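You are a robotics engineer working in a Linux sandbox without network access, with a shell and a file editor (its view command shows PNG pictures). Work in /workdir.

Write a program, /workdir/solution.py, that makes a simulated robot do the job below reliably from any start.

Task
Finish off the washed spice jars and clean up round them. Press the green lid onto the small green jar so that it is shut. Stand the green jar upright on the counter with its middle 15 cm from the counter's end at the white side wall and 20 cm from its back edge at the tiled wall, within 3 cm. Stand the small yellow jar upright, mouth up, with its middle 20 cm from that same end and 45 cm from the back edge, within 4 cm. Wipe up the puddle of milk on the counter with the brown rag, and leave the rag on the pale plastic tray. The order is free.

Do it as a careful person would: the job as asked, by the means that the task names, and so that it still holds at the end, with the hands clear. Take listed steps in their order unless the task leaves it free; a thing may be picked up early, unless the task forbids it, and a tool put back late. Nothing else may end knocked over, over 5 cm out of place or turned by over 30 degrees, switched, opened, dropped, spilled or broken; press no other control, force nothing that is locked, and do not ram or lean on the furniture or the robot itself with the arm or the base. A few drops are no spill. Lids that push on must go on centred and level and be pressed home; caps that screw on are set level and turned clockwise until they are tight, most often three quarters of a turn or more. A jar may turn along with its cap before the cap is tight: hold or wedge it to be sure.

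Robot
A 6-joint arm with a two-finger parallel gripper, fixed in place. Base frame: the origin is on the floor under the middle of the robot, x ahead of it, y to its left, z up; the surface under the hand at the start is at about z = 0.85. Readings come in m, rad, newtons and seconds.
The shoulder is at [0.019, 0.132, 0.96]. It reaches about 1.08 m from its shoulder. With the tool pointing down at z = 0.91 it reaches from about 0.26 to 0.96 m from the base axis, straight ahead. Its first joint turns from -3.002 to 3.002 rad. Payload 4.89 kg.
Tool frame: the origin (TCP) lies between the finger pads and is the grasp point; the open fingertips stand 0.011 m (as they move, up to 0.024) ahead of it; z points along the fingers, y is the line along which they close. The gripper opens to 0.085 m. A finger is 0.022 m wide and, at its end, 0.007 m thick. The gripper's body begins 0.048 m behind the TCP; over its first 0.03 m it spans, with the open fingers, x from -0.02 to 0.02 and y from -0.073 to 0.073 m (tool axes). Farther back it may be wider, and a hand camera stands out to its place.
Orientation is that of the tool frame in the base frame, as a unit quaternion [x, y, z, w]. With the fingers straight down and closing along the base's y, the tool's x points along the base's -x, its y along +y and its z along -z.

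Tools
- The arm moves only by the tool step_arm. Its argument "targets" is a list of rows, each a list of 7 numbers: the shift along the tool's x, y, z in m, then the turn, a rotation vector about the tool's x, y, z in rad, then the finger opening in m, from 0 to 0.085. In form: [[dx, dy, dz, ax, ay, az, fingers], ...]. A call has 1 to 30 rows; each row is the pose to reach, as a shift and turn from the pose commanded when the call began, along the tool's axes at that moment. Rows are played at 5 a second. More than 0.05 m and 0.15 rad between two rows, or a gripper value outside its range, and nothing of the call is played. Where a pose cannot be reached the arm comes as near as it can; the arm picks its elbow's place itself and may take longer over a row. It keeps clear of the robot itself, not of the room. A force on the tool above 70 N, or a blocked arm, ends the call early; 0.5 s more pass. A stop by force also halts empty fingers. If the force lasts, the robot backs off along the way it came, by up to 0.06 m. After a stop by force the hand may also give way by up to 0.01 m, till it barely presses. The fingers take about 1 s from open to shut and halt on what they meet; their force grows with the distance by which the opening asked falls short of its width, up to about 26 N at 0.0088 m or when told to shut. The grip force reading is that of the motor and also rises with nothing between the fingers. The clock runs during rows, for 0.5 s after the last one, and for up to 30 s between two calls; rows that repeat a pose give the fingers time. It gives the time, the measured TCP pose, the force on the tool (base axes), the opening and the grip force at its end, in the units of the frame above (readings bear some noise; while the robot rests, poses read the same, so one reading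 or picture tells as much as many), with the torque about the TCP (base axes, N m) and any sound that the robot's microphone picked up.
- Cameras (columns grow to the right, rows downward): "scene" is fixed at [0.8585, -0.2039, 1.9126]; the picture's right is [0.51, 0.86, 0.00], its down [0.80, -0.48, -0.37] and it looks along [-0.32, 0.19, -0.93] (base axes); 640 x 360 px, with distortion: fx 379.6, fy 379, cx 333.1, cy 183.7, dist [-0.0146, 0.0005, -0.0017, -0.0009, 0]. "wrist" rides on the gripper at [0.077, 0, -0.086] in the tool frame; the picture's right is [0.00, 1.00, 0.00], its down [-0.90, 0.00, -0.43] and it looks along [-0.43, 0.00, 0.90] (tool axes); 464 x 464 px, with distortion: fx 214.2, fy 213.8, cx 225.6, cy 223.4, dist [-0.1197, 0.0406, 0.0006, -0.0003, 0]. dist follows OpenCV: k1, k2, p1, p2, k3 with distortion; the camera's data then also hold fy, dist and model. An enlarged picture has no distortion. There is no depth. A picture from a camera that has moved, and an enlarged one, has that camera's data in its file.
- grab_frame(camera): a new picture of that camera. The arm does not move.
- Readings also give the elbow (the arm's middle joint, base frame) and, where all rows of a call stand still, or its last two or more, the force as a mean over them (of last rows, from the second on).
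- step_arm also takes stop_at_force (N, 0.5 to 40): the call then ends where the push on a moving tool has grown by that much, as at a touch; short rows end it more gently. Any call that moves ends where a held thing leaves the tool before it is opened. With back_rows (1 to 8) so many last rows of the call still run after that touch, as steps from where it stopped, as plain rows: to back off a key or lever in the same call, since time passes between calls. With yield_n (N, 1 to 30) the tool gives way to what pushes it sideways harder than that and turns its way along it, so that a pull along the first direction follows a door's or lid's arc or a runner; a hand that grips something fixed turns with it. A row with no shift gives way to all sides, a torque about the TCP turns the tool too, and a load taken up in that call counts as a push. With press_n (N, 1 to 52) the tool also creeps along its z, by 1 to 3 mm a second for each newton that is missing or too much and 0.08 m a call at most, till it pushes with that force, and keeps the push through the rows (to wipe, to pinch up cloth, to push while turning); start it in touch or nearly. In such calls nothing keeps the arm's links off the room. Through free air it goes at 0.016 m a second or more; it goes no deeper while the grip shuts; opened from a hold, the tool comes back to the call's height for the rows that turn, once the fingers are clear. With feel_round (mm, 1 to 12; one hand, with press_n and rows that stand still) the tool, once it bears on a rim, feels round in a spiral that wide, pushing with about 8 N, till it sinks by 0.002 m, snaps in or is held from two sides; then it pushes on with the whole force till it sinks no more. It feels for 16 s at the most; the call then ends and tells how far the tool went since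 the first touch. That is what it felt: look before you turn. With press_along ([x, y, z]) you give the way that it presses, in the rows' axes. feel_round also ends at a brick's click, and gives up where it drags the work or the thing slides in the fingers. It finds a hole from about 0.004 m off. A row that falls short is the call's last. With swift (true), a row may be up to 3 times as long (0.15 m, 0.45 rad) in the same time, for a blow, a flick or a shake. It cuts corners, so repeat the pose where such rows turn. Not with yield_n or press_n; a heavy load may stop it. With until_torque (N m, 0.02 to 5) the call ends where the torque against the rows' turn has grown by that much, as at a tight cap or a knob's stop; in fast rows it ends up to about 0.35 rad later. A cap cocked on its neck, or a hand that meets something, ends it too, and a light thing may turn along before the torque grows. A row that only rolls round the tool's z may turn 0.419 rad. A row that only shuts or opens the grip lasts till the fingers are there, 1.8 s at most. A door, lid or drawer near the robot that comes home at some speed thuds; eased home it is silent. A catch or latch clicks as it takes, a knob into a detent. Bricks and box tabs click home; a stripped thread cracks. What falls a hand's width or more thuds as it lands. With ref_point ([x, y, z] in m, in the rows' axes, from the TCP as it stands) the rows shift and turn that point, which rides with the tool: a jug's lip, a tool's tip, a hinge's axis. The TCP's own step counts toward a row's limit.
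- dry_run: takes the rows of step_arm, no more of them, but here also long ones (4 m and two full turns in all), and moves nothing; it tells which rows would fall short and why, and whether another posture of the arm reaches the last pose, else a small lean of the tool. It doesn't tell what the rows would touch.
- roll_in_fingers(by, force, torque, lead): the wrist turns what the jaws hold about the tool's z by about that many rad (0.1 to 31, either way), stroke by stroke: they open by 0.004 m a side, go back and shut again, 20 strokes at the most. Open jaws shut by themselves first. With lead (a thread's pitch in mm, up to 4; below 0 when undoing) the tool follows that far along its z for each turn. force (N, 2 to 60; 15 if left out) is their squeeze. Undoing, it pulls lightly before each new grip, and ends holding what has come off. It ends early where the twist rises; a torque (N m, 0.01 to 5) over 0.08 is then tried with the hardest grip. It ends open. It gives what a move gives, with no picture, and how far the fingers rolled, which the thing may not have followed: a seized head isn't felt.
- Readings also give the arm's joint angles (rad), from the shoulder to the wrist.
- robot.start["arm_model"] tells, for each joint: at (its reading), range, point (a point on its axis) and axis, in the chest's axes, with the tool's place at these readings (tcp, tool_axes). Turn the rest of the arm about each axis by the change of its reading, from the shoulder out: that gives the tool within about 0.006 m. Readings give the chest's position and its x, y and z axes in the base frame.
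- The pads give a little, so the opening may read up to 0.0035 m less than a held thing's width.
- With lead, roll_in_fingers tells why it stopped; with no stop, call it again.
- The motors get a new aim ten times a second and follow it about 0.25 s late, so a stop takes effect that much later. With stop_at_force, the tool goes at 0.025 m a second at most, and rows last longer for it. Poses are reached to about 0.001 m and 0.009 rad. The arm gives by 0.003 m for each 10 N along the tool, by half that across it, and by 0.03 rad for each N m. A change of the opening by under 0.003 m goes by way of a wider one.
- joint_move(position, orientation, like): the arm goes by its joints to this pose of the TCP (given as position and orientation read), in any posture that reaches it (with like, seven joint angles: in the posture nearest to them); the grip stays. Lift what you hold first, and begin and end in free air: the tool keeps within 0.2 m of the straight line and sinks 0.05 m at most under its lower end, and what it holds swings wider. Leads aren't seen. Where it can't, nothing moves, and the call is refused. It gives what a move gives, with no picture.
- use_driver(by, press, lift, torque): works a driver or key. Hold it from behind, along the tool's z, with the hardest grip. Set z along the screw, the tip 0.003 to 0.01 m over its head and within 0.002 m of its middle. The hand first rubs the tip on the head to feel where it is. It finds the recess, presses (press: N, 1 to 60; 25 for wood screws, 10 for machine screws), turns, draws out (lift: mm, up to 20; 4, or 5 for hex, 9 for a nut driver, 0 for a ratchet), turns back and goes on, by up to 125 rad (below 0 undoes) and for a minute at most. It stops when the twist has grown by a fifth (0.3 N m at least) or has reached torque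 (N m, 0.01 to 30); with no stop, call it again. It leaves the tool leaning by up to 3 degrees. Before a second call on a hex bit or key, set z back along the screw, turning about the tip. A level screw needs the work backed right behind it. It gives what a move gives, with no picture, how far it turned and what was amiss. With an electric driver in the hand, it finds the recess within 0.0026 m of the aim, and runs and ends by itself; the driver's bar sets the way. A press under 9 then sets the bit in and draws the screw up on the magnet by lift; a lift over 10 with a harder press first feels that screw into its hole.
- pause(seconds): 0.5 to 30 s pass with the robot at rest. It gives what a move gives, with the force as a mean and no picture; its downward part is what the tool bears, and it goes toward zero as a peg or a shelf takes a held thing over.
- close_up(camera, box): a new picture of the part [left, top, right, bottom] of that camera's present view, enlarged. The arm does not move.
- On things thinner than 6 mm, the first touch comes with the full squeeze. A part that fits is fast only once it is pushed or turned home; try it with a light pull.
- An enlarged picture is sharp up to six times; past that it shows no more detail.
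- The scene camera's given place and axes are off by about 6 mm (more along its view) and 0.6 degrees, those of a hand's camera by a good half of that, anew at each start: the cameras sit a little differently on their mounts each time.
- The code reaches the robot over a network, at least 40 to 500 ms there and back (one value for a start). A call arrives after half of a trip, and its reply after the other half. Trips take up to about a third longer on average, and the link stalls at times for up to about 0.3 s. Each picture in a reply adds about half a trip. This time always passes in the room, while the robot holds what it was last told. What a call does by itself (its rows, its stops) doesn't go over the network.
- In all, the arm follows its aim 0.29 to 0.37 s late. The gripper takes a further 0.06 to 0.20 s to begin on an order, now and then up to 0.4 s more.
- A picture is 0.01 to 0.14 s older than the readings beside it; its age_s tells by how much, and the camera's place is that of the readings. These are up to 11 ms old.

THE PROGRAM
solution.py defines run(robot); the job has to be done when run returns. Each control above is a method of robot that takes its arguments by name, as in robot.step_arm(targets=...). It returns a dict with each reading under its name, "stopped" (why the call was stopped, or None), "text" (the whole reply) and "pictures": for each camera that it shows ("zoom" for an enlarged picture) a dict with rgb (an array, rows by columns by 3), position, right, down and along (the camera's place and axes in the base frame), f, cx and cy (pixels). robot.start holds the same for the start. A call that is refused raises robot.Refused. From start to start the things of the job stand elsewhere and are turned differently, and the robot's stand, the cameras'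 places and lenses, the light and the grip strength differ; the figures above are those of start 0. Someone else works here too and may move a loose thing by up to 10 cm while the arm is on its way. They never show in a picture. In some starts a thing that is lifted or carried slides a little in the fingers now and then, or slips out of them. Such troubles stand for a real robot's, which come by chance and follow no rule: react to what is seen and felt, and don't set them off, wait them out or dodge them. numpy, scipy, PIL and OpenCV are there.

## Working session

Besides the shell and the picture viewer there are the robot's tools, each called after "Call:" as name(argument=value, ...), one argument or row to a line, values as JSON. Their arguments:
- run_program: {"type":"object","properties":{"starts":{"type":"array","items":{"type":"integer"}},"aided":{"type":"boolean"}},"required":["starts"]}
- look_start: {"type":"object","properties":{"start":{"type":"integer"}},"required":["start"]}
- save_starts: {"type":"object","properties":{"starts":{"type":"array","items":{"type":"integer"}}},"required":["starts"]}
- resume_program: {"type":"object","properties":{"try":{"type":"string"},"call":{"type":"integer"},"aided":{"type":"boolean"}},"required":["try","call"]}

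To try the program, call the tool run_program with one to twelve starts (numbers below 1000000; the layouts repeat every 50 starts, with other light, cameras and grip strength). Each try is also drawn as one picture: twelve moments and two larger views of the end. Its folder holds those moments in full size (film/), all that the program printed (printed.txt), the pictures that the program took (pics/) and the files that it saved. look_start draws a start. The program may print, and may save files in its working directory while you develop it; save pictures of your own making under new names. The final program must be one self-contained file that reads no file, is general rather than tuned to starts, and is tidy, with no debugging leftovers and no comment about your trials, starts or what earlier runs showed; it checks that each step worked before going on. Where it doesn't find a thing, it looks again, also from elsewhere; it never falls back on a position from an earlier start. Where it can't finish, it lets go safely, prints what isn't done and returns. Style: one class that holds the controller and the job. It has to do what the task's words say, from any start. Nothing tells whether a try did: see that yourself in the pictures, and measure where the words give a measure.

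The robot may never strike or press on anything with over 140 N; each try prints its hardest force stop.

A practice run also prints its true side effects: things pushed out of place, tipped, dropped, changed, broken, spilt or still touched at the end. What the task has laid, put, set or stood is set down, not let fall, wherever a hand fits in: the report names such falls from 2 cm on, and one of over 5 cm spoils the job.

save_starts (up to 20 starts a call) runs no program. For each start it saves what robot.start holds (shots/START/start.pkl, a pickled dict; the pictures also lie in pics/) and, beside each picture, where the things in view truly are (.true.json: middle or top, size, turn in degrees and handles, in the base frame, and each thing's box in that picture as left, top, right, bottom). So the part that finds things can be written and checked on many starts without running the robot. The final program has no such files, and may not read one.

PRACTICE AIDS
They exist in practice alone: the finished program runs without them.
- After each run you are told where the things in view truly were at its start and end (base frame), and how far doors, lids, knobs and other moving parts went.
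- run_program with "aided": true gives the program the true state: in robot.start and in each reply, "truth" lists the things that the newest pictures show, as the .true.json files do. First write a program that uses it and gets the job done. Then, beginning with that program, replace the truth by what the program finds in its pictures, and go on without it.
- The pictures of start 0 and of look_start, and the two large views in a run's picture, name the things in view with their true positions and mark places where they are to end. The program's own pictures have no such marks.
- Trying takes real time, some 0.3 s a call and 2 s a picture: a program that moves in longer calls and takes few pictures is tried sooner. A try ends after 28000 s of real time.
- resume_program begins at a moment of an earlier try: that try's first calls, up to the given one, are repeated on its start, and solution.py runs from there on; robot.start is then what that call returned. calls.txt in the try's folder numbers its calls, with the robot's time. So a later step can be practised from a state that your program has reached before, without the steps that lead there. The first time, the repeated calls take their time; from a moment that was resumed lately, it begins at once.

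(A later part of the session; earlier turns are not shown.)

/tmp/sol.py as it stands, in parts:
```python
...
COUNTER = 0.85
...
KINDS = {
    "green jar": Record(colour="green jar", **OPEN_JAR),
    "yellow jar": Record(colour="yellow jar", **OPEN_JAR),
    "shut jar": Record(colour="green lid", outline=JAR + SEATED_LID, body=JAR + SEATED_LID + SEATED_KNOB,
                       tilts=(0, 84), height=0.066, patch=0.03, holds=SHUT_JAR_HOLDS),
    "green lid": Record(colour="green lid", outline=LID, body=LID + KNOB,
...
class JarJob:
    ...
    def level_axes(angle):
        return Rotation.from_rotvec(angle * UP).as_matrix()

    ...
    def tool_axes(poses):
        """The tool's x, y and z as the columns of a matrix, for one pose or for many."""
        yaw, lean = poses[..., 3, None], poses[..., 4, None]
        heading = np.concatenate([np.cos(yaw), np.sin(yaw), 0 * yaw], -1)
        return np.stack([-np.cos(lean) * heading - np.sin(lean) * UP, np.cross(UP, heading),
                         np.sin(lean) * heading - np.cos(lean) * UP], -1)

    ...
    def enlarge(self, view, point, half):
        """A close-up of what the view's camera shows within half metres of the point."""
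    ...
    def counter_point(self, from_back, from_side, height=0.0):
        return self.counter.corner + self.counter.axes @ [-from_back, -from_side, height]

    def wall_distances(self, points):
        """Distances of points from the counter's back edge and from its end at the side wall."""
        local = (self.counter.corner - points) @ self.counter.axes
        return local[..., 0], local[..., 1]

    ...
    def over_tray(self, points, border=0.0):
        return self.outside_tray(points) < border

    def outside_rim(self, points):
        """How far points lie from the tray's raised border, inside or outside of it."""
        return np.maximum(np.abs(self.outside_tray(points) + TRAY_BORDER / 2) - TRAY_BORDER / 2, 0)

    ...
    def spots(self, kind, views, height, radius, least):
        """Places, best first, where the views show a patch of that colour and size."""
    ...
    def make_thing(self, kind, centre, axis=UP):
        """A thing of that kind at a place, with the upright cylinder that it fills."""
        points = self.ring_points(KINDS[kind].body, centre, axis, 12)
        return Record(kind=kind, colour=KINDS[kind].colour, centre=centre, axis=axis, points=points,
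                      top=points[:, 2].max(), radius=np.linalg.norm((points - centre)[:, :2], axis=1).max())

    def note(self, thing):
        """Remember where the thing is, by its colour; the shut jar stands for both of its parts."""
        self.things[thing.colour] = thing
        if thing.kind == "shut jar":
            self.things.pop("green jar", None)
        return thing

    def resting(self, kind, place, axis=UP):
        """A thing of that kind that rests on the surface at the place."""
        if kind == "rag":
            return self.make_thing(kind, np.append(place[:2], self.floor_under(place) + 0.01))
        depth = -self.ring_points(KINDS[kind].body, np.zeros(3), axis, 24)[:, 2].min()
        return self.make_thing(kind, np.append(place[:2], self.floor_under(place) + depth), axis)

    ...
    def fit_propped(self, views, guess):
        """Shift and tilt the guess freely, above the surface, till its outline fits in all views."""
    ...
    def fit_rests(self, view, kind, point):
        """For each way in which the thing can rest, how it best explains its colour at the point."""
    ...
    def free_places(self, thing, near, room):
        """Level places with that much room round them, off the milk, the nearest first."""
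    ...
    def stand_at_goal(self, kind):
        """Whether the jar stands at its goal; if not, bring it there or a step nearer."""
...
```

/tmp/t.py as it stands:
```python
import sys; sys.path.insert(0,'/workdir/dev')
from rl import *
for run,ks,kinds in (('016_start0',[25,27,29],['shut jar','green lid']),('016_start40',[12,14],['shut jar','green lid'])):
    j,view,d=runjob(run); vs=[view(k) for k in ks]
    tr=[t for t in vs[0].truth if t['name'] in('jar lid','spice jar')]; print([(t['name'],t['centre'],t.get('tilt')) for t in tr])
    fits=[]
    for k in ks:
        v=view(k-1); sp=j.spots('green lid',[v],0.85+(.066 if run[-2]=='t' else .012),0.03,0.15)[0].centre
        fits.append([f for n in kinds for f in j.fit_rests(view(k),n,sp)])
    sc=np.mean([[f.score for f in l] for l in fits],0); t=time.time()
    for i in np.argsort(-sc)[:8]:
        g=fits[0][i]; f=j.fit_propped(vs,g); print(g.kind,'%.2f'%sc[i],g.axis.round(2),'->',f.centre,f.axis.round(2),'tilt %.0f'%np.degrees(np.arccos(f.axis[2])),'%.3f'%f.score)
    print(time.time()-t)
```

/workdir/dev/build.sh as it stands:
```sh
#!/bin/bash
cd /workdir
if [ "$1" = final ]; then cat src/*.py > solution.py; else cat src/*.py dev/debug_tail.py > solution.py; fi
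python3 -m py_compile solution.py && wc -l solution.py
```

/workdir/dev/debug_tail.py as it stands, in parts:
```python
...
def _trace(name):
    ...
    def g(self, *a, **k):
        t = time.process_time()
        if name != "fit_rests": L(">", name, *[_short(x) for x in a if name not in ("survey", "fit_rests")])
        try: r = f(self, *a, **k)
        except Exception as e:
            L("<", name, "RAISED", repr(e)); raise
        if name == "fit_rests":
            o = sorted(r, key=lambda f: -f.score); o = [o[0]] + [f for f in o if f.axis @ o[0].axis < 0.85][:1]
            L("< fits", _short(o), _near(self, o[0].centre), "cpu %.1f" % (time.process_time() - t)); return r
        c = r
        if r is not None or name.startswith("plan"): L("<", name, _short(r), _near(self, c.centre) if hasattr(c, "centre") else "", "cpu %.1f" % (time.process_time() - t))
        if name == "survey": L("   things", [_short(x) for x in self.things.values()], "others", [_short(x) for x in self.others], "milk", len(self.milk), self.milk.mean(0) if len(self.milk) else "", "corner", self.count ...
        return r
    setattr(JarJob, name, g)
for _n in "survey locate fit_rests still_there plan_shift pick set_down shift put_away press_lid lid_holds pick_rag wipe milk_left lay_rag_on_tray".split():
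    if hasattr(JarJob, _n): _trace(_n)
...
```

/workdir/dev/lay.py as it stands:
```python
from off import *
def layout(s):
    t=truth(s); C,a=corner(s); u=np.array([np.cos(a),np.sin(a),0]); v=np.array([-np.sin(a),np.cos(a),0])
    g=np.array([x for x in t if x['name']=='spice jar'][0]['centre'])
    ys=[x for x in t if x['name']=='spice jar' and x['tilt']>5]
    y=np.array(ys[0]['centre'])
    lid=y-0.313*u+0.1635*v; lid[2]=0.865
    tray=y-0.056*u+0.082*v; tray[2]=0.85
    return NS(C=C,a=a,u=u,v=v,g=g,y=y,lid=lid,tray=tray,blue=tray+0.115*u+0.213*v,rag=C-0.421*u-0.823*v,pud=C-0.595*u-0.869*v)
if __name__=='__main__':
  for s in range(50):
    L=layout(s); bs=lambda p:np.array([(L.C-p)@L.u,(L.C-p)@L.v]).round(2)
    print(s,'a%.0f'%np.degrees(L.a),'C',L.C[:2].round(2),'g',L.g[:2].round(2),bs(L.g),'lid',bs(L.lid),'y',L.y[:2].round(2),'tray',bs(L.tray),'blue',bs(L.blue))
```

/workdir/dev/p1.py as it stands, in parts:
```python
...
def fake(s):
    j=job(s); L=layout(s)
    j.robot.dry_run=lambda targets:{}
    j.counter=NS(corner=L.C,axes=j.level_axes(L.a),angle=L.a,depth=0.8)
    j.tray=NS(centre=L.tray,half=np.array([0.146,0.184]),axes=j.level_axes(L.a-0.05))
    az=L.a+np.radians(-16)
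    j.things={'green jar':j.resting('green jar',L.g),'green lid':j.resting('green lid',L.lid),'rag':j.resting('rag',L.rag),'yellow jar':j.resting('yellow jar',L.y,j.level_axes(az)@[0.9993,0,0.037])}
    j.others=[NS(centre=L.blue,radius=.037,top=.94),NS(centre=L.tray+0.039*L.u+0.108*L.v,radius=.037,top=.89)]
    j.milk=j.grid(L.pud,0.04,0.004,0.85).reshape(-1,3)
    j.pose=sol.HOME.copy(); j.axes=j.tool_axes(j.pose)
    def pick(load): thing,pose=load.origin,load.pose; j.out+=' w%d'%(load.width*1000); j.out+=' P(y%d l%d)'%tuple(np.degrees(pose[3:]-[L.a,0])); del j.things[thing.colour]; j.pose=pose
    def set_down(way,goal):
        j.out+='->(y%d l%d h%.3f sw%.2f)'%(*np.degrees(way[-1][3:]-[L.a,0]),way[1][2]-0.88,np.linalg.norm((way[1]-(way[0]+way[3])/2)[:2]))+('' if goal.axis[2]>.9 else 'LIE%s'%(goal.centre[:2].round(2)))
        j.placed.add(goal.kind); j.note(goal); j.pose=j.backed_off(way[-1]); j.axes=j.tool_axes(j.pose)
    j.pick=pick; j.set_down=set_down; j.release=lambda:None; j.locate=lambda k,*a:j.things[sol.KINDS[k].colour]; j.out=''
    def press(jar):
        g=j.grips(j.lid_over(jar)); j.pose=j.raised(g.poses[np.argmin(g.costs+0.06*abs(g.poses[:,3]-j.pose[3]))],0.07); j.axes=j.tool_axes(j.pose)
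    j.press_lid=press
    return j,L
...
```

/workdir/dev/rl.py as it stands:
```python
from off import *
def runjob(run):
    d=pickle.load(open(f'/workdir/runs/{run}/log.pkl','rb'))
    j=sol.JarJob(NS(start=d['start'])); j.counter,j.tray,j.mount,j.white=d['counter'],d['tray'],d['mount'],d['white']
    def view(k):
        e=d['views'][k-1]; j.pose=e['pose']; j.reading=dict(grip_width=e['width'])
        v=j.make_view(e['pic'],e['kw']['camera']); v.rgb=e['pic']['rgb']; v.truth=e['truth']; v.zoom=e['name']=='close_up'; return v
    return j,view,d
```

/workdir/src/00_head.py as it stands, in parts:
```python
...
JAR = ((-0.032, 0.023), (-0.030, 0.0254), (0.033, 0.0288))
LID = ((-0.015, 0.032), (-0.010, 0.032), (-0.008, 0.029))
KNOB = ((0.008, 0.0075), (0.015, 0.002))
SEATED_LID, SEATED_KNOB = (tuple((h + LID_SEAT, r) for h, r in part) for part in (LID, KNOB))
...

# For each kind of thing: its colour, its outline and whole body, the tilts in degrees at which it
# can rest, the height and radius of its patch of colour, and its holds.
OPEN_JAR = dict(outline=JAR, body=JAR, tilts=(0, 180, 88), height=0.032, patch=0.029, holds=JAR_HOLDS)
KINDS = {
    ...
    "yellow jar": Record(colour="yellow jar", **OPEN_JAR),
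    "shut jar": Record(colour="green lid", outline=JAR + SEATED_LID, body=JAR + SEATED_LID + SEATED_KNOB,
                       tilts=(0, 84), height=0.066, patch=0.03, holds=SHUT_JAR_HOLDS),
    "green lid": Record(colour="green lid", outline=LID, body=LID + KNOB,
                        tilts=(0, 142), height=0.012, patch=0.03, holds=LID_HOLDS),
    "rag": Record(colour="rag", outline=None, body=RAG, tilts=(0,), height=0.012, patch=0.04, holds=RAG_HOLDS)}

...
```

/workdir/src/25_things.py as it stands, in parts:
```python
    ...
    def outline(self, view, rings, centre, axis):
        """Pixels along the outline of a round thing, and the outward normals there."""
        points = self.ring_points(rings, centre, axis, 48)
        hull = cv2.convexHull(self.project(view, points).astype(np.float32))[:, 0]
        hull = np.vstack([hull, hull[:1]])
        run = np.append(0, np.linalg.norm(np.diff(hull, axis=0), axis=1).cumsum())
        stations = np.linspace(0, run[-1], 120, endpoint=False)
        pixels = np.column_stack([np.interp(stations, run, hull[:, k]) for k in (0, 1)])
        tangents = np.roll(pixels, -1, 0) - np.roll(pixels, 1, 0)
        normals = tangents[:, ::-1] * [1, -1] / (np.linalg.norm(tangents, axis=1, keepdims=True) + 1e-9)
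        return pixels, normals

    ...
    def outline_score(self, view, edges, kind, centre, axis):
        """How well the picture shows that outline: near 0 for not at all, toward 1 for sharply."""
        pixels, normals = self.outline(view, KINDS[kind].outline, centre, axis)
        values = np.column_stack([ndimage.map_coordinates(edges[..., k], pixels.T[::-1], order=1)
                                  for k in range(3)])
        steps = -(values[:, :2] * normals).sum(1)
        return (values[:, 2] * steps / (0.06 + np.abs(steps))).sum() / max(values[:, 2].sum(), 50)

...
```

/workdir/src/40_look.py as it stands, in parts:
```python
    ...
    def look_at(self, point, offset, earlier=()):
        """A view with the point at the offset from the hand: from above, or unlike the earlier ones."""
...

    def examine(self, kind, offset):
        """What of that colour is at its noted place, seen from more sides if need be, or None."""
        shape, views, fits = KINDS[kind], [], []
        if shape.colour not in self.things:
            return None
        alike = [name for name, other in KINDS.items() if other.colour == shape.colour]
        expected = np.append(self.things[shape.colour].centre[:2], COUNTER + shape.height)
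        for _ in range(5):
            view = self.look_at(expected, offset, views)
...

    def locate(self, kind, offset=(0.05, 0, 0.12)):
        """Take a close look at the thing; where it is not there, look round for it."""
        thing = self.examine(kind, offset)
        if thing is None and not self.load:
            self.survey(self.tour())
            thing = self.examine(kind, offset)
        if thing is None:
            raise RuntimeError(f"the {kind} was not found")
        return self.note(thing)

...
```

View /workdir/view/m.png

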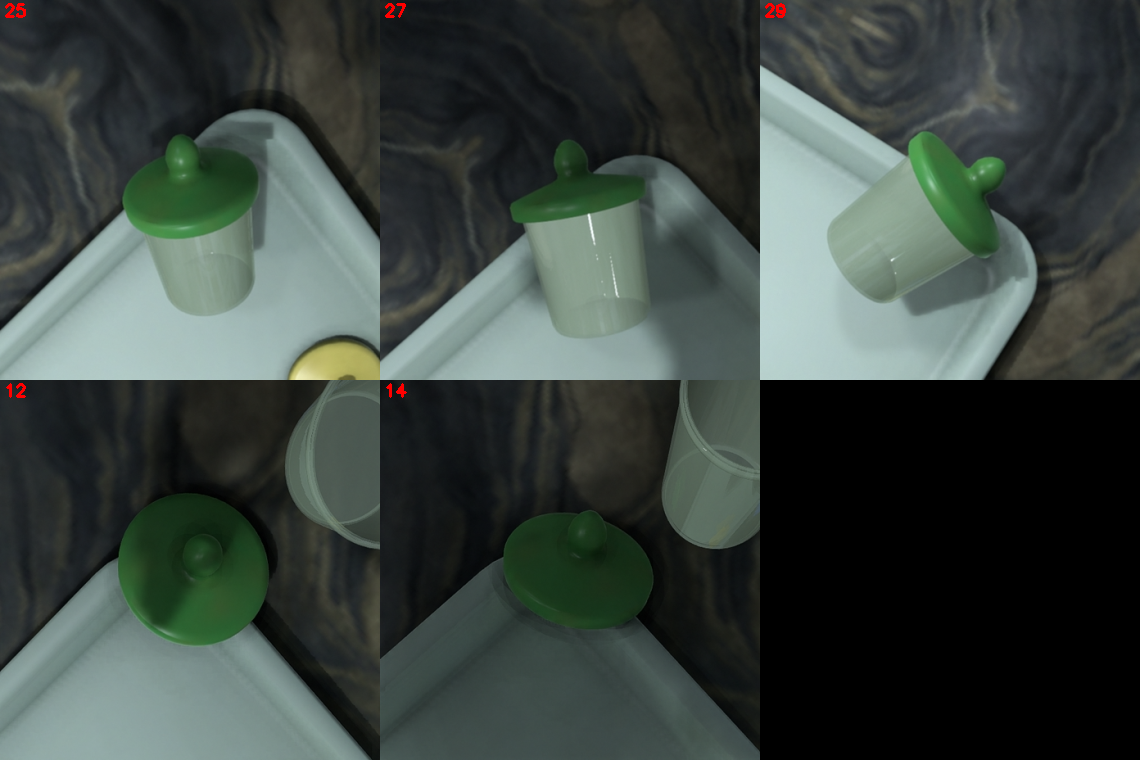

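```bash
cd /workdir && cat dev/off.py && grep -h "< fits" runs/015_start101/log.txt | head -20 | cut -c1-260; cat > /tmp/t2.py <<'E'
import sys,glob,os; sys.path.insert(0,'/workdir/dev')
from rl import *
# regression: re-fit every logged close-up with the present code
import collections
col={'green jar':0,'yellow jar':0,'green lid':0}
for p in sorted(glob.glob('/workdir/runs/01[456]_*'))[int(sys.argv[1])::2]:
    run=os.path.basename(p); j,view,d=runjob(run)
    lines=open(p+'/log.txt').read().split('\n'); kind=None
    for i,l in enumerate(lines):
        if l.startswith('> locate'): kind=' '.join(l.split()[2:4])
        if 'close_up pic' in l:
            k=int(l.split()[-1]); sh=sol.KINDS[kind]; v=view(k-1)
            import re
            nxt=[x for x in lines[i+1:i+3] if x.startswith('< fits')]
            old=max((float(re.search(r'score=([-\d.]+)',x).group(1)),x) for x in nxt)
            c=np.array(re.search(r'centre=\[([^\]]*)\]',old[1]).group(1).split(),float)
            sp=[s.centre for s in j.spots(sh.colour,[v],0.85+sh.height,sh.patch,0.15) if np.linalg.norm(s.centre-c)<0.1]
            if not sp: print(run,k,'nospot'); continue
            z=view(k); fits=[f for n,o in sol.KINDS.items() if o.colour==sh.colour for f in j.fit_rests(z,n,sp[0])]
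            b=max(fits,key=lambda f:f.score); rv=max(f.score for f in fits if f.kind!=b.kind or f.axis@b.axis<0.85)
            t=j.make_thing(b.kind,b.centre,b.axis)
            print(run,k,kind,'->',b.kind,'tilt %.0f'%np.degrees(np.arccos(b.axis[2])),'old %.2f new %.2f rival %.2f'%(old[0],b.score,rv),'d %.1f'%(1000*np.linalg.norm(b.centre-c)),'rim %.3f'%j.outside_rim(t.points).min(),flush=True)
E
dev/build.sh final; (python3 /tmp/t2.py 0 > /tmp/o0.txt & python3 /tmp/t2.py 1 > /tmp/o1.txt; wait); cat /tmp/o0.txt /tmp/o1.txt | wc -l; cat /tmp/o0.txt /tmp/o1.txt | awk '{for(i=1;i<=NF;i++){if($i=="new")n=$(i+1); if($i=="rival")r=$(i+1); if($i=="d")d=$(i+1); if($i=="rim")m=$(i+1)} if(n<0.78||n-r<0.12||d>1.5||m<0.004||/nospot/)print}'
```

```text
import sys,glob,time; sys.path.insert(0,'/workdir/dev')
from common import *
import importlib.util
np.set_printoptions(precision=4, suppress=True, linewidth=200)
src=''.join(open(f).read() for f in sorted(glob.glob('/workdir/src/*.py')))
open('/tmp/sol.py','w').write(src)
spec=importlib.util.spec_from_file_location('sol','/tmp/sol.py'); sol=importlib.util.module_from_spec(spec); spec.loader.exec_module(sol)
from types import SimpleNamespace as NS
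S12=[0,1,3,7,10,14,17,20,22,26,29,45]
def job(s):
    st=load(s); return sol.JarJob(NS(start=st))
def corner(s):
    cor=[t for t in truth(s) if t['name']=='left counter corner'][0]
    a=np.radians(cor['yaw']+90); u=np.array([np.cos(a),np.sin(a),0]); v=np.array([-np.sin(a),np.cos(a),0])
    return np.array(cor['top'])+0.3*u+0.16*v,a
def logviews(j,s):
    d=pickle.load(open(f'/workdir/runs/011_start{s}/log.pkl','rb')); V={}
    for tag,pic,tr,p,R,w in d['log']:
        yaw=np.arctan2(-R[0,1],R[1,1]); lean=np.arctan2(R[:2,2]@[np.cos(yaw),np.sin(yaw)],-R[2,2])
        j.pose=np.array([*p,yaw,lean]); V[tag]=j.make_view(pic,'scene' if tag=='S' else 'wrist'); V[tag].rgb=pic['rgb']; V[tag].truth=tr
    return V
< fits [<centre=[0.5283 0.147  0.882 ] axis=[0. 0. 1.] score=0.862>,<centre=[0.5304 0.145  0.883 ] axis=[ 0.  0. -1.] score=0.318>] | truth spice jar err [0.3 1.  0. ] tilt 0 cpu 1.8
< fits [<centre=[ 0.5368 -0.0194  0.865 ] axis=[0. 0. 1.] score=0.846>,<centre=[ 0.5393 -0.0213  0.8631] axis=[ 0.5552 -0.2661 -0.788 ] score=0.557>] | truth jar lid err [0.8 0.6 0. ] tilt 0 cpu 1.4
< fits [<centre=[0.5284 0.1467 0.882 ] axis=[0. 0. 1.] score=0.875>,<centre=[0.5245 0.1517 0.8776] axis=[0.8789 0.4758 0.0349] score=0.397>] | truth spice jar err [0.4 0.7 0. ] tilt 0 cpu 1.3
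< fits [<centre=[0.5292 0.147  0.882 ] axis=[0. 0. 1.] score=0.926>,<centre=[0.5376 0.1466 0.879 ] axis=[ 0.1606 -0.9815  0.1045] score=0.432>] | truth spice jar err [0.2 1.  0. ] tilt 0 cpu 1.6
< fits [<centre=[0.9495 0.2454 0.882 ] axis=[0. 0. 1.] score=0.922>,<centre=[0.947  0.2512 0.879 ] axis=[-0.6146 -0.7819  0.1045] score=0.419>] | truth spice jar err [-0.5 -0.6  0. ] tilt 0 cpu 1.6
< fits [<centre=[ 0.849  -0.1836  0.8806] axis=[ 0.963  -0.2673  0.0349] score=0.813>,<centre=[ 0.8502 -0.1845  0.8806] axis=[-0.9686  0.2463  0.0349] score=0.626>] | truth spice jar err [-0.  -0.6  1.6] tilt 88 cpu 1.4
< fits [<centre=[ 0.8504 -0.1571  0.8806] axis=[-0.9992  0.0212  0.0349] score=0.821>,<centre=[ 0.8492 -0.1575  0.8806] axis=[ 0.9972 -0.0666  0.0349] score=0.575>] | truth spice jar err [ 0.4 -0.1  0.6] tilt 88 cpu 1.6
< fits [<centre=[0.6984 0.1962 0.882 ] axis=[0. 0. 1.] score=0.866>,<centre=[0.7013 0.1999 0.883 ] axis=[ 0.  0. -1.] score=0.441>] | truth spice jar err [0.4 1.2 0. ] tilt 0 cpu 1.3
< fits [<centre=[0.9498 0.2455 0.882 ] axis=[0. 0. 1.] score=0.924>,<centre=[0.9549 0.2426 0.879 ] axis=[-0.8262 -0.5536  0.1045] score=0.458>] | truth spice jar err [-0.2 -0.5  0. ] tilt 0 cpu 1.0
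< fits [<centre=[0.6988 0.1952 0.882 ] axis=[0. 0. 1.] score=0.856>,<centre=[0.7033 0.193  0.883 ] axis=[ 0.  0. -1.] score=0.437>] | truth spice jar err [0.8 0.2 0. ] tilt 0 cpu 0.9
1208 solution.py
391
016_start0 25 shut jar -> shut jar tilt 84 old 0.51 new 0.51 rival 0.48 d 0.1 rim 0.000
016_start0 27 shut jar -> shut jar tilt 84 old 0.33 new 0.34 rival 0.32 d 0.1 rim 0.000
016_start0 29 shut jar -> shut jar tilt 84 old 0.44 new 0.45 rival 0.42 d 0.3 rim 0.000
016_start0 35 shut jar -> shut jar tilt 84 old 0.52 new 0.52 rival 0.48 d 0.1 rim 0.000
016_start0 37 shut jar -> shut jar tilt 84 old 0.31 new 0.29 rival 0.28 d 66.2 rim 0.000
016_start0 39 shut jar -> shut jar tilt 84 old 0.45 new 0.43 rival 0.34 d 0.3 rim 0.000
016_start0 41 shut jar -> shut jar tilt 84 old 0.55 new 0.54 rival 0.36 d 0.0 rim 0.000
016_start0 43 shut jar -> shut jar tilt 84 old 0.49 new 0.49 rival 0.37 d 0.1 rim 0.000
016_start0 45 shut jar -> shut jar tilt 84 old 0.42 new 0.41 rival 0.38 d 0.3 rim 0.000
016_start0 47 shut jar -> shut jar tilt 84 old 0.51 new 0.52 rival 0.49 d 2.7 rim 0.000
016_start0 53 shut jar -> green lid tilt 142 old 0.54 new 0.54 rival 0.52 d 0.1 rim 0.000
016_start0 55 shut jar -> shut jar tilt 84 old 0.33 new 0.34 rival 0.30 d 18.8 rim 0.000
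016_start0 57 shut jar -> shut jar tilt 84 old 0.46 new 0.43 rival 0.36 d 0.8 rim 0.000
016_start0 59 shut jar -> shut jar tilt 84 old 0.55 new 0.54 rival 0.38 d 0.0 rim 0.000
016_start0 61 shut jar -> shut jar tilt 84 old 0.49 new 0.48 rival 0.37 d 0.1 rim 0.000
016_start0 63 shut jar -> shut jar tilt 84 old 0.42 new 0.42 rival 0.39 d 0.5 rim 0.000
016_start0 65 shut jar -> green lid tilt 142 old 0.51 new 0.51 rival 0.49 d 0.1 rim 0.000
016_start0 71 shut jar -> shut jar tilt 84 old 0.53 new 0.53 rival 0.48 d 0.2 rim 0.000
016_start0 73 shut jar -> shut jar tilt 84 old 0.31 new 0.35 rival 0.31 d 60.0 rim 0.000
016_start0 75 shut jar -> shut jar tilt 84 old 0.43 new 0.43 rival 0.37 d 0.1 rim 0.000
016_start0 77 shut jar -> shut jar tilt 84 old 0.42 new 0.42 rival 0.36 d 0.1 rim 0.000
016_start0 79 shut jar -> shut jar tilt 84 old 0.43 new 0.43 rival 0.39 d 0.1 rim 0.000
016_start0 81 shut jar -> shut jar tilt 84 old 0.30 new 0.33 rival 0.30 d 59.6 rim 0.000
016_start0 87 shut jar -> green lid tilt 142 old 0.55 new 0.55 rival 0.52 d 0.1 rim 0.000
016_start0 89 shut jar -> shut jar tilt 84 old 0.30 new 0.30 rival 0.28 d 0.1 rim 0.000
016_start0 91 shut jar -> shut jar tilt 84 old 0.44 new 0.44 rival 0.37 d 0.0 rim 0.000
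016_start0 108 shut jar -> shut jar tilt 84 old 0.55 new 0.54 rival 0.45 d 0.0 rim 0.000
016_start0 110 shut jar -> shut jar tilt 84 old 0.43 new 0.41 rival 0.35 d 1.6 rim 0.000
016_start0 112 shut jar -> shut jar tilt 84 old 0.48 new 0.48 rival 0.41 d 0.1 rim 0.000
016_start0 118 shut jar -> shut jar tilt 84 old 0.53 new 0.53 rival 0.52 d 0.0 rim 0.000
016_start0 120 shut jar -> shut jar tilt 84 old 0.30 new 0.31 rival 0.30 d 0.1 rim 0.000
016_start0 122 shut jar -> shut jar tilt 84 old 0.43 new 0.43 rival 0.34 d 2.3 rim 0.000
016_start0 124 shut jar -> shut jar tilt 84 old 0.54 new 0.54 rival 0.38 d 0.3 rim 0.000
016_start0 126 shut jar -> shut jar tilt 84 old 0.47 new 0.47 rival 0.38 d 0.2 rim 0.000
016_start0 128 shut jar -> shut jar tilt 84 old 0.42 new 0.41 rival 0.39 d 1.5 rim 0.000
016_start0 130 shut jar -> green lid tilt 142 old 0.28 new 0.28 rival 0.23 d 0.1 rim 0.000
016_start0 136 shut jar -> green lid tilt 142 old 0.56 new 0.56 rival 0.52 d 0.1 rim 0.000
016_start0 138 shut jar -> shut jar tilt 84 old 0.30 new 0.30 rival 0.28 d 0.1 rim 0.000
016_start0 140 shut jar -> shut jar tilt 84 old 0.44 new 0.44 rival 0.38 d 0.1 rim 0.000
016_start0 142 shut jar -> shut jar tilt 84 old 0.42 new 0.42 rival 0.35 d 0.0 rim 0.000
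016_start0 144 shut jar -> shut jar tilt 84 old 0.44 new 0.44 rival 0.38 d 0.0 rim 0.000
016_start0 146 shut jar -> shut jar tilt 84 old 0.37 new 0.34 rival 0.29 d 23.5 rim 0.000
016_start0 152 shut jar -> green lid tilt 142 old 0.57 new 0.57 rival 0.52 d 0.1 rim 0.000
016_start0 154 shut jar -> shut jar tilt 84 old 0.30 new 0.31 rival 0.30 d 0.0 rim 0.000
016_start0 156 shut jar -> shut jar tilt 84 old 0.43 new 0.43 rival 0.37 d 0.1 rim 0.000
016_start0 158 shut jar -> shut jar tilt 84 old 0.41 new 0.41 rival 0.35 d 0.1 rim 0.000
016_start0 160 shut jar -> shut jar tilt 84 old 0.44 new 0.44 rival 0.36 d 0.0 rim 0.000
016_start0 162 shut jar -> shut jar tilt 84 old 0.33 new 0.30 rival 0.30 d 23.9 rim 0.000
016_start0 168 shut jar -> green lid tilt 142 old 0.54 new 0.54 rival 0.52 d 0.1 rim 0.000
016_start0 170 shut jar -> shut jar tilt 84 old 0.30 new 0.29 rival 0.28 d 65.5 rim 0.000
016_start0 172 shut jar -> shut jar tilt 84 old 0.44 new 0.44 rival 0.34 d 0.4 rim 0.000
016_start0 174 shut jar -> shut jar tilt 84 old 0.54 new 0.54 rival 0.37 d 0.1 rim 0.000
016_start0 176 shut jar -> shut jar tilt 84 old 0.49 new 0.49 rival 0.37 d 0.1 rim 0.000
016_start0 178 shut jar -> shut jar tilt 84 old 0.42 new 0.41 rival 0.37 d 0.3 rim 0.000
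016_start0 180 shut jar -> shut jar tilt 84 old 0.51 new 0.49 rival 0.45 d 0.2 rim 0.000
016_start0 186 shut jar -> green lid tilt 142 old 0.55 new 0.55 rival 0.52 d 0.1 rim 0.000
016_start0 188 shut jar -> shut jar tilt 84 old 0.34 new 0.30 rival 0.28 d 54.1 rim 0.000
016_start0 190 shut jar -> shut jar tilt 84 old 0.43 new 0.43 rival 0.36 d 0.1 rim 0.000
016_start18 36 yellow jar -> yellow jar tilt 88 old 0.76 new 0.75 rival 0.63 d 0.0 rim 0.024
016_start40 12 green lid -> green lid tilt 142 old 0.80 new 0.80 rival 0.71 d 0.1 rim 0.000
016_start40 14 green lid -> green lid tilt 142 old 0.49 new 0.49 rival 0.32 d 0.1 rim 0.000
016_start40 19 green lid -> green lid tilt 142 old 0.79 new 0.79 rival 0.70 d 0.1 rim 0.000
016_start40 21 green lid -> green lid tilt 142 old 0.45 new 0.45 rival 0.32 d 0.1 rim 0.000
016_start40 25 green lid -> green lid tilt 142 old 0.78 new 0.78 rival 0.69 d 0.1 rim 0.000
016_start40 27 green lid -> green lid tilt 142 old 0.45 new 0.45 rival 0.32 d 0.1 rim 0.000
016_start40 31 green lid -> green lid tilt 142 old 0.78 new 0.78 rival 0.70 d 0.1 rim 0.000
016_start40 33 green lid -> green lid tilt 142 old 0.47 new 0.47 rival 0.33 d 0.1 rim 0.000
016_start40 37 green lid -> green lid tilt 142 old 0.79 new 0.78 rival 0.70 d 0.1 rim 0.000
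016_start40 39 green lid -> green lid tilt 142 old 0.47 new 0.47 rival 0.32 d 0.1 rim 0.000
016_start40 43 green lid -> green lid tilt 142 old 0.79 new 0.79 rival 0.70 d 0.1 rim 0.000
016_start40 45 green lid -> green lid tilt 142 old 0.47 new 0.47 rival 0.32 d 0.1 rim 0.000
016_start40 49 green lid -> green lid tilt 142 old 0.79 new 0.79 rival 0.70 d 0.1 rim 0.000
016_start40 51 green lid -> green lid tilt 142 old 0.45 new 0.45 rival 0.32 d 0.1 rim 0.000
016_start40 55 green lid -> green lid tilt 142 old 0.78 new 0.78 rival 0.70 d 0.1 rim 0.000
016_start40 57 green lid -> green lid tilt 142 old 0.47 new 0.47 rival 0.32 d 0.1 rim 0.000
016_start40 61 green lid -> green lid tilt 142 old 0.78 new 0.78 rival 0.69 d 0.1 rim 0.000
016_start40 63 green lid -> green lid tilt 142 old 0.47 new 0.47 rival 0.32 d 0.1 rim 0.000
016_start40 67 green lid -> green lid tilt 142 old 0.78 new 0.78 rival 0.69 d 0.1 rim 0.000
016_start40 69 green lid -> green lid tilt 142 old 0.47 new 0.47 rival 0.32 d 0.1 rim 0.000
016_start40 73 green lid -> green lid tilt 142 old 0.78 new 0.78 rival 0.70 d 0.1 rim 0.000
016_start40 75 green lid -> green lid tilt 142 old 0.46 new 0.46 rival 0.32 d 0.1 rim 0.000
016_start40 79 green lid -> green lid tilt 142 old 0.78 new 0.78 rival 0.69 d 0.1 rim 0.000
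016_start40 81 green lid -> green lid tilt 142 old 0.46 new 0.46 rival 0.32 d 0.1 rim 0.000
016_start40 85 green lid -> green lid tilt 142 old 0.78 new 0.78 rival 0.70 d 0.1 rim 0.000
016_start40 87 green lid -> green lid tilt 142 old 0.47 new 0.47 rival 0.33 d 0.1 rim 0.000
016_start40 106 green lid -> green lid tilt 142 old 0.60 new 0.60 rival 0.52 d 0.1 rim 0.000
016_start40 108 green lid -> green lid tilt 142 old 0.82 new 0.82 rival 0.71 d 0.1 rim 0.000
016_start40 112 green lid -> green lid tilt 142 old 0.64 new 0.64 rival 0.57 d 0.1 rim 0.000
016_start40 114 green lid -> green lid tilt 142 old 0.82 new 0.82 rival 0.73 d 0.1 rim 0.000
016_start40 118 green lid -> green lid tilt 142 old 0.63 new 0.63 rival 0.54 d 0.1 rim 0.000
016_start40 120 green lid -> green lid tilt 142 old 0.81 new 0.81 rival 0.73 d 0.1 rim 0.000
016_start40 124 green lid -> green lid tilt 142 old 0.63 new 0.63 rival 0.54 d 0.1 rim 0.000
016_start40 126 green lid -> green lid tilt 142 old 0.81 new 0.82 rival 0.72 d 0.1 rim 0.000
016_start40 130 green lid -> green lid tilt 142 old 0.64 new 0.64 rival 0.58 d 0.1 rim 0.000
016_start40 132 green lid -> green lid tilt 142 old 0.81 new 0.81 rival 0.72 d 0.1 rim 0.000
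016_start40 136 green lid -> green lid tilt 142 old 0.63 new 0.63 rival 0.54 d 0.1 rim 0.000
016_start40 138 green lid -> green lid tilt 142 old 0.82 new 0.82 rival 0.71 d 0.1 rim 0.000
016_start40 142 green lid -> green lid tilt 142 old 0.62 new 0.62 rival 0.53 d 0.1 rim 0.000
016_start40 144 green lid -> green lid tilt 142 old 0.82 new 0.82 rival 0.72 d 0.1 rim 0.000
016_start40 148 green lid -> green lid tilt 142 old 0.63 new 0.63 rival 0.53 d 0.1 rim 0.000
016_start40 150 green lid -> green lid tilt 142 old 0.82 new 0.82 rival 0.72 d 0.1 rim 0.000
016_start40 154 green lid -> green lid tilt 142 old 0.63 new 0.63 rival 0.54 d 0.1 rim 0.000
016_start40 156 green lid -> green lid tilt 142 old 0.82 new 0.82 rival 0.71 d 0.1 rim 0.000
016_start40 160 green lid -> green lid tilt 142 old 0.63 new 0.63 rival 0.57 d 0.1 rim 0.000
016_start40 162 green lid -> green lid tilt 142 old 0.81 new 0.81 rival 0.72 d 0.1 rim 0.000
016_start40 166 green lid -> green lid tilt 142 old 0.63 new 0.63 rival 0.53 d 0.1 rim 0.000
016_start40 168 green lid -> green lid tilt 142 old 0.82 new 0.82 rival 0.72 d 0.1 rim 0.000
016_start40 172 green lid -> green lid tilt 142 old 0.63 new 0.63 rival 0.55 d 0.1 rim 0.000
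016_start40 174 green lid -> green lid tilt 142 old 0.82 new 0.82 rival 0.74 d 0.1 rim 0.000
016_start40 178 green lid -> green lid tilt 142 old 0.63 new 0.63 rival 0.57 d 0.1 rim 0.000
016_start40 180 green lid -> green lid tilt 142 old 0.82 new 0.82 rival 0.71 d 0.1 rim 0.000
016_start40 184 green lid -> green lid tilt 142 old 0.64 new 0.64 rival 0.57 d 0.1 rim 0.000
016_start40 186 green lid -> green lid tilt 142 old 0.82 new 0.82 rival 0.72 d 0.1 rim 0.000
016_start8 18 shut jar -> shut jar tilt 84 old 0.72 new 0.72 rival 0.50 d 0.0 rim 0.112
```

```bash
cd /workdir && cp -r src /tmp/src_bak3 && python3 - <<'E'
import re
def sub(path, old, new):
    s=open(path).read(); assert s.count(old)==1,(path,old,s.count(old)); open(path,'w').write(s.replace(old,new))
sub('src/00_head.py','''# For each kind of thing: its colour, its outline and whole body, the tilts in degrees at which it
# can rest, the height and radius of its patch of colour, and its holds.
OPEN_JAR = dict(outline=JAR, body=JAR, tilts''','''# For each kind of thing: its colour, the convex parts that make its outline, its whole body, the tilts
# in degrees at which it can rest, the height and radius of its patch of colour, and its holds.
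OPEN_JAR = dict(outline=[JAR], body=JAR, tilts''')
sub('src/00_head.py','outline=JAR + SEATED_LID, body','outline=[JAR, SEATED_LID], body')
sub('src/00_head.py','outline=LID, body','outline=[LID], body')
sub('src/00_head.py','outline=None, body','outline=[], body')
sub('src/00_head.py','LID = ((-0.015, 0.032), (-0.010, 0.032), (-0.008, 0.029))','LID = ((-0.015, 0.032), (-0.010, 0.032), (-0.008, 0.029), (-0.002, 0.008))')
sub('src/25_things.py','''        """Pixels along the outline of a round thing, and the outward normals there."""''','''        """Pixels along the outline of a round, convex part, and the outward normals there."""''')
sub('src/25_things.py','''        pixels, normals = self.outline(view, KINDS[kind].outline, centre, axis)
        values''','''        parts = [self.outline(view, rings, centre, axis) for rings in KINDS[kind].outline]
        pixels, normals = map(np.vstack, zip(*parts))
        bare = np.all([(pixels @ outward.T - (rim * outward).sum(1)).max(1) > -1e-3 for rim, outward in parts], 0)
        pixels, normals = pixels[bare], normals[bare]
        values''')
E
python3 /tmp/t.py
```

```text
[('spice jar', [0.547, 0.012, 0.888], 65), ('spice jar', [0.705, -0.183, 0.879], 88), ('jar lid', [0.515, 0.032, 0.905], 65), ('jar lid', [0.688, 0.006, 0.867], 0), ('jar lid', [0.764, 0.111, 0.924], 0), ('spice jar', [0.764, 0.111, 0.882], 0)]
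shut jar 0.44 [-0.83  0.54  0.1 ] -> [0.5481 0.0123 0.8879] [-0.77  0.48  0.43] tilt 65 0.594
green lid 0.29 [-0.54  0.29 -0.79] -> [0.5211 0.0291 0.8907] [-0.65  0.39 -0.66] tilt 131 0.350
green lid 0.29 [ 0.51 -0.34 -0.79] -> [0.5344 0.0213 0.8977] [ 0.76 -0.49 -0.43] tilt 116 0.664
shut jar 0.29 [-0.99 -0.13  0.1 ] -> [0.5635 0.041  0.8768] [-0.99  0.04  0.12] tilt 83 0.179
shut jar 0.28 [0.63 0.77 0.1 ] -> [0.4975 0.0138 0.8891] [ 0.77  0.6  -0.2 ] tilt 101 0.144
green lid 0.28 [ 0.57 -0.24 -0.79] -> [0.5344 0.0214 0.8977] [ 0.76 -0.49 -0.43] tilt 116 0.664
shut jar 0.27 [ 0.86 -0.5   0.1 ] -> [0.511  0.0381 0.893 ] [ 0.78 -0.52  0.34] tilt 70 0.247
green lid 0.27 [ 0.49 -0.37 -0.79] -> [0.5344 0.0214 0.8978] [ 0.76 -0.48 -0.43] tilt 116 0.664
5.650466680526733
[('spice jar', [0.664, 0.16, 0.882], 0), ('spice jar', [0.813, -0.18, 0.879], 88), ('jar lid', [0.647, 0.091, 0.879], 30), ('jar lid', [0.796, 0.009, 0.867], 0), ('jar lid', [0.872, 0.114, 0.924], 0), ('spice jar', [0.872, 0.114, 0.882], 0)]
green lid 0.65 [ 0.25 -0.56 -0.79] -> [0.6519 0.0799 0.8606] [ 0.19 -0.46 -0.87] tilt 150 0.730
green lid 0.65 [ 0.24 -0.57 -0.79] -> [0.6519 0.0799 0.8606] [ 0.18 -0.46 -0.87] tilt 150 0.730
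green lid 0.58 [ 0.37 -0.49 -0.79] -> [0.6519 0.0799 0.8606] [ 0.18 -0.46 -0.87] tilt 150 0.730
green lid 0.51 [0. 0. 1.] -> [0.6472 0.0913 0.8799] [-0.17  0.44  0.88] tilt 28 0.835
green lid 0.43 [-0.08 -0.61 -0.79] -> [0.6519 0.0799 0.8606] [ 0.18 -0.46 -0.87] tilt 150 0.730
green lid 0.38 [-0.03  0.61 -0.79] -> [0.6496 0.0881 0.8627] [-0.01  0.35 -0.94] tilt 159 0.523
green lid 0.38 [-0.08  0.61 -0.79] -> [0.6496 0.0881 0.8627] [-0.01  0.35 -0.93] tilt 159 0.523
green lid 0.36 [-0.37  0.49 -0.79] -> [0.6519 0.0799 0.8605] [ 0.18 -0.46 -0.87] tilt 150 0.728
3.5008208751678467
```

```bash
cd /workdir && python3 - <<'E'
def sub(path, old, new):
    s=open(path).read(); assert s.count(old)==1,(path,old,s.count(old)); open(path,'w').write(s.replace(old,new))
s=open('src/40_look.py').read()
a=s.index('    def examine('); b=s.index('    def locate(')
s=s[:a]+'''    def judge(self, kind, views, fits):
        """The thing that explains the close-ups, or None while that is in doubt.

        What has been dropped may lie propped up, as on the tray's rim; that takes three views.
        """
        scores = np.mean([[fit.score for fit in look] for look in fits], 0)
        ranked = [(scores[index], fits[0][index]) for index in np.argsort(-scores)]
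        score, best = ranked[0]
        rival = next(other for other, fit in ranked if fit.kind != best.kind or fit.axis @ best.axis < 0.85)
        thing = self.make_thing(best.kind, best.centre, best.axis)
        if score > max(0.68, rival + 0.1) and self.outside_rim(thing.points).min() > 0:
            return thing
        if len(views) < 3:
            return None
        guesses = [fit for _, fit in ranked if fit.kind == kind][:8]
        propped = max((self.fit_propped(views, guess) for guess in guesses), key=lambda fit: fit.score)
        if propped.score > max(score + 0.03, 0.45) and propped.axis @ best.axis < 0.99:
            return self.make_thing(kind, propped.centre, propped.axis)
        return thing if score > 0.5 else None

    def examine(self, kind, offset):
        """What of that colour is at its noted place, seen from more sides if need be, or None."""
        shape, views, fits = KINDS[kind], [], []
        if shape.colour not in self.things:
            return None
        alike = [name for name, other in KINDS.items() if other.colour == shape.colour]
        expected = np.append(self.things[shape.colour].centre[:2], COUNTER + shape.height)
        for _ in range(6):
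            view = self.look_at(expected, offset, views)
            spots = [spot.centre for spot in self.spots(shape.colour, [view], expected[2], shape.patch, 0.15)
                     if np.linalg.norm(spot.centre - expected) < 0.15]
            if not spots:
                return None
            if np.linalg.norm(spots[0] - expected) > (0.06 if views else 0.035):
                expected, views, fits = spots[0], [], []
                self.note(self.resting(self.things[shape.colour].kind, expected))
                continue
            if not shape.outline:
                return self.resting(kind, spots[0])
            views.append(self.enlarge(view, spots[0], 0.08))
            fits.append([fit for name in alike for fit in self.fit_rests(views[-1], name, spots[0])])
            thing = self.judge(kind, views, fits)
            if thing or len(views) == 3:
                return thing
        return None

'''+s[b:]
open('src/40_look.py','w').write(s)
sub('dev/p1.py',"j.axes=j.tool_axes(j.pose)\n    j.press_lid=press","j.axes=j.tool_axes(j.pose); j.shut=True; j.note(j.resting('shut jar',jar.centre))\n    j.press_lid=press")
sub('dev/debug_tail.py','"survey locate fit_rests','"survey locate fit_propped fit_rests')
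sub('dev/debug_tail.py','if name not in ("survey", "fit_rests")])','if name not in ("survey", "fit_rests", "fit_propped")])')
E
cat > dev/p3.py <<'E'
# offline: plans for odd rests of the lid and jars
from p1 import *
rng=np.random.default_rng(int(sys.argv[2])); mode=sys.argv[1]
for s in rng.permutation(50)[:int(sys.argv[3])]:
    j,L=fake(int(s)); t=time.time(); yaw=rng.uniform(0,2*np.pi)
    def ax(tilt): return j.level_axes(yaw)@[np.sin(np.radians(tilt)),0,np.cos(np.radians(tilt))]
    if mode=='flip':
        lid=j.things['green lid']; P=j.free_places(lid,L.g,0.035)[:25]; p=P[rng.integers(len(P))]
        j.note(j.resting('green lid',p,ax(142))); j.out+=' tray%d'%j.over_tray(p)
    if mode=='tipgreen':
        lid=j.things['green jar']; P=j.free_places(lid,L.g,0.045)[:25]; p=P[rng.integers(len(P))]
        j.note(j.resting('green jar',p,ax(88))); j.out+=' tray%d'%j.over_tray(p)
    if mode=='tipshut':
        del j.things['green lid']; j.shut=True; G=j.counter_point(.2,.15)
        lid=j.things['green jar']; P=j.free_places(lid,L.g+rng.uniform()*(G-L.g),0.05)[:6]; p=P[rng.integers(len(P))]
        j.note(j.resting('shut jar',p,ax(84))); j.out+=' tray%d at %s'%(j.over_tray(p),np.round(j.wall_distances(p),2))
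    if mode=='tipyellow':
        G=j.counter_point(.45,.2)
        lid=j.things['yellow jar']; P=j.free_places(lid,L.y+rng.uniform()*(G-L.y),0.045)[:6]; p=P[rng.integers(len(P))]
        j.note(j.resting('yellow jar',p,ax(88))); j.out+=' tray%d at %s'%(j.over_tray(p),np.round(j.wall_distances(p),2))
    for step in (j.shut_green_jar,lambda:j.stand_at_goal('shut jar'),lambda:j.stand_at_goal('yellow jar')):
        try:
            for k in range(6):
                if step(): break
            else: j.out+=' LOOP'
        except (RuntimeError,KeyError) as e: j.out+=' FAIL '+str(e); break
        j.out+=' |'
    print(s,'yaw%d'%np.degrees(yaw-L.a),j.out,'%.1fs'%(time.time()-t),flush=True)
E
cd dev; (timeout 500 python3 p3.py flip 1 14 > /tmp/o0.txt 2>&1 & sleep 2; timeout 500 python3 p3.py tipshut 1 14 > /tmp/o1.txt 2>&1; wait); cut -c1-330 /tmp/o0.txt /tmp/o1.txt
```

```text
15 yaw279  tray0 w63 P(y99 l36)->(y-59 l-60 h0.033 sw0.10)LIE[0.57 0.31] w63 P(y-60 l-40)->(y-60 l-40 h0.020 sw0.00)LIE[0.57 0.31] w63 P(y-60 l-40)->(y-60 l-40 h0.020 sw0.00)LIE[0.57 0.31] w63 P(y-60 l-40)->(y-60 l-40 h0.020 sw0.00)LIE[0.57 0.31] w63 P(y-60 l-40)->(y-59 l-40 h0.020 sw0.00)LIE[0.57 0.31] w63 P(y-59 l-40)->(y-59 l
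25 yaw330  tray0 FAIL there is no way to bring the green lid to its place 0.6s
37 yaw14  tray0 FAIL there is no way to bring the green lid to its place 0.9s
23 yaw165  tray0 FAIL there is no way to bring the green lid to its place 0.8s
30 yaw22  tray0 FAIL there is no way to bring the green lid to its place 0.6s
6 yaw306  tray0 w54 P(y60 l20)->(y59 l20 h0.032 sw0.00) w63 P(y-53 l-52)->(y0 l45 h0.032 sw0.00)LIE[0.52 0.21] w63 P(y0 l14)->(y0 l14 h0.022 sw0.00)LIE[0.52 0.21] w63 P(y0 l14)->(y0 l14 h0.022 sw0.00)LIE[0.52 0.21] w63 P(y0 l14)->(y0 l14 h0.022 sw0.00)LIE[0.52 0.21] w63 P(y0 l14)->(y0 l14 h0.022 sw0.00)LIE[0.52 0.21] LOOP | FAIL
27 yaw213  tray0 FAIL there is no way to bring the green lid to its place 0.9s
49 yaw302  tray0 FAIL there is no way to bring the green lid to its place 0.8s
3 yaw183  tray0 FAIL there is no way to bring the green lid to its place 0.9s
28 yaw271  tray0 FAIL there is no way to bring the green lid to its place 0.6s
9 yaw53  tray0 FAIL there is no way to bring the green lid to its place 0.7s
33 yaw245  tray0 w63 P(y-114 l-52)->(y0 l45 h0.032 sw0.00)LIE[0.61 0.18] w63 P(y0 l14)->(y0 l14 h0.022 sw0.00)LIE[0.61 0.18] w63 P(y0 l14)->(y0 l14 h0.022 sw0.00)LIE[0.61 0.18] w63 P(y0 l14)->(y0 l14 h0.022 sw0.00)LIE[0.61 0.18] w63 P(y0 l14)->(y0 l14 h0.022 sw0.00)LIE[0.61 0.18] w63 P(y0 l14)->(y0 l14 h0.022 sw0.00)LIE[0.61 0.1
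16 yaw283  tray0 w54 P(y75 l29)->(y14 l29 h0.031 sw0.00) FAIL there is no way to bring the green lid to its place 1.1s
24 yaw288  tray0 FAIL there is no way to bring the green lid to its place 1.0s
15 yaw279  tray0 at [0.39 0.17] | w53 P(y99 l4)->(y0 l4 h0.029 sw0.00)LIE[0.71 0.28] w53 P(y0 l29)->(y-90 l-54 h0.031 sw0.00) | w54 P(y-16 l-2)->(y0 l-2 h0.025 sw0.00)LIE[ 0.73 -0.1 ] w54 P(y-179 l32)->(y-134 l-54 h0.079 sw0.00) | 1.7s
25 yaw14  tray0 at [0.28 0.13] | w53 P(y14 l50)->(y29 l50 h0.025 sw0.00)LIE[0.72 0.18] w53 P(y29 l-39)->(y15 l45 h0.033 sw0.00) | w54 P(y-15 l2)->(y119 l2 h0.025 sw0.00)LIE[ 0.89 -0.15] w54 P(y119 l-47)->(y75 l40 h0.054 sw0.00) | 4.3s
37 yaw165  tray0 at [0.42 0.15] | w53 P(y-14 l-11)->(y0 l-11 h0.029 sw0.00)LIE[0.69 0.19] w53 P(y0 l39)->(y-149 l-45 h0.033 sw0.00) | w54 P(y-15 l-2)->(y119 l-2 h0.025 sw0.00)LIE[ 0.79 -0.15] w54 P(y119 l-47)->(y59 l40 h0.054 sw0.00) | 3.6s
23 yaw306  tray0 at [0.36 0.19] | w53 P(y-53 l-39)->(y14 l45 h0.033 sw0.00) | w54 P(y-15 l-2)->(y119 l-2 h0.025 sw0.00)LIE[ 0.81 -0.2 ] w54 P(y119 l-47)->(y135 l40 h0.079 sw0.00) | 3.4s
30 yaw93  tray0 at [0.3  0.16] | w53 P(y-86 l-11)->(y0 l-11 h0.029 sw0.00)LIE[0.75 0.24] w53 P(y0 l29)->(y-75 l-54 h0.031 sw0.00) | w54 P(y-16 l-47)->(y-14 l40 h0.078 sw0.00) | 2.7s
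6 yaw183  tray0 at [0.28 0.17] | w53 P(y3 l29)->(y-90 l-54 h0.031 sw0.22) | FAIL there is no way to bring the yellow jar to its place 13.8s
27 yaw53  tray0 at [0.25 0.17] | w53 P(y-126 l0)->(y0 l0 h0.029 sw0.10)LIE[0.8  0.23] w53 P(y0 l29)->(y-135 l-54 h0.031 sw0.00) | w54 P(y-15 l-2)->(y119 l-2 h0.025 sw0.00)LIE[ 0.84 -0.15] w54 P(y119 l-47)->(y135 l40 h0.054 sw0.00) | 1.6s
49 yaw283  tray0 at [0.49 0.24] | w53 P(y-76 l-39)->(y14 l45 h0.033 sw0.00) | w54 P(y-16 l-2)->(y119 l-2 h0.025 sw0.00)LIE[ 0.87 -0.15] w54 P(y119 l-47)->(y135 l40 h0.079 sw0.00) | 2.6s
3 yaw288  tray0 at [0.58 0.16] | w53 P(y108 l29)->(y-75 l-54 h0.031 sw0.00) | w54 P(y-16 l-47)->(y-14 l40 h0.053 sw0.10) | 0.5s
28 yaw307  tray0 at [0.22 0.16] | w53 P(y127 l4)->(y0 l4 h0.029 sw0.00)LIE[0.88 0.24] w53 P(y0 l29)->(y-150 l-54 h0.031 sw0.24) | w54 P(y-16 l-2)->(y119 l-2 h0.025 sw0.00)LIE[ 0.82 -0.15] w54 P(y119 l-47)->(y44 l40 h0.054 sw0.00) | 3.6s
9 yaw315  tray0 at [0.3  0.19] | w53 P(y135 l0)->(y0 l0 h0.029 sw0.00)LIE[0.8  0.16] w53 P(y0 l29)->(y-149 l-54 h0.031 sw0.00) | w54 P(y-16 l-2)->(y119 l-2 h0.025 sw0.00)LIE[ 0.85 -0.2 ] w54 P(y119 l-47)->(y74 l40 h0.054 sw0.00) | 2.1s
33 yaw2  tray0 at [0.26 0.13] | FAIL there is no way to bring the shut jar to its place 6.1s
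16 yaw259  tray0 at [0.26 0.11] | FAIL there is no way to bring the shut jar to its place 4.1s
24 yaw77  tray0 at [0.36 0.16] | FAIL there is no way to bring the shut jar to its place 4.5s
```

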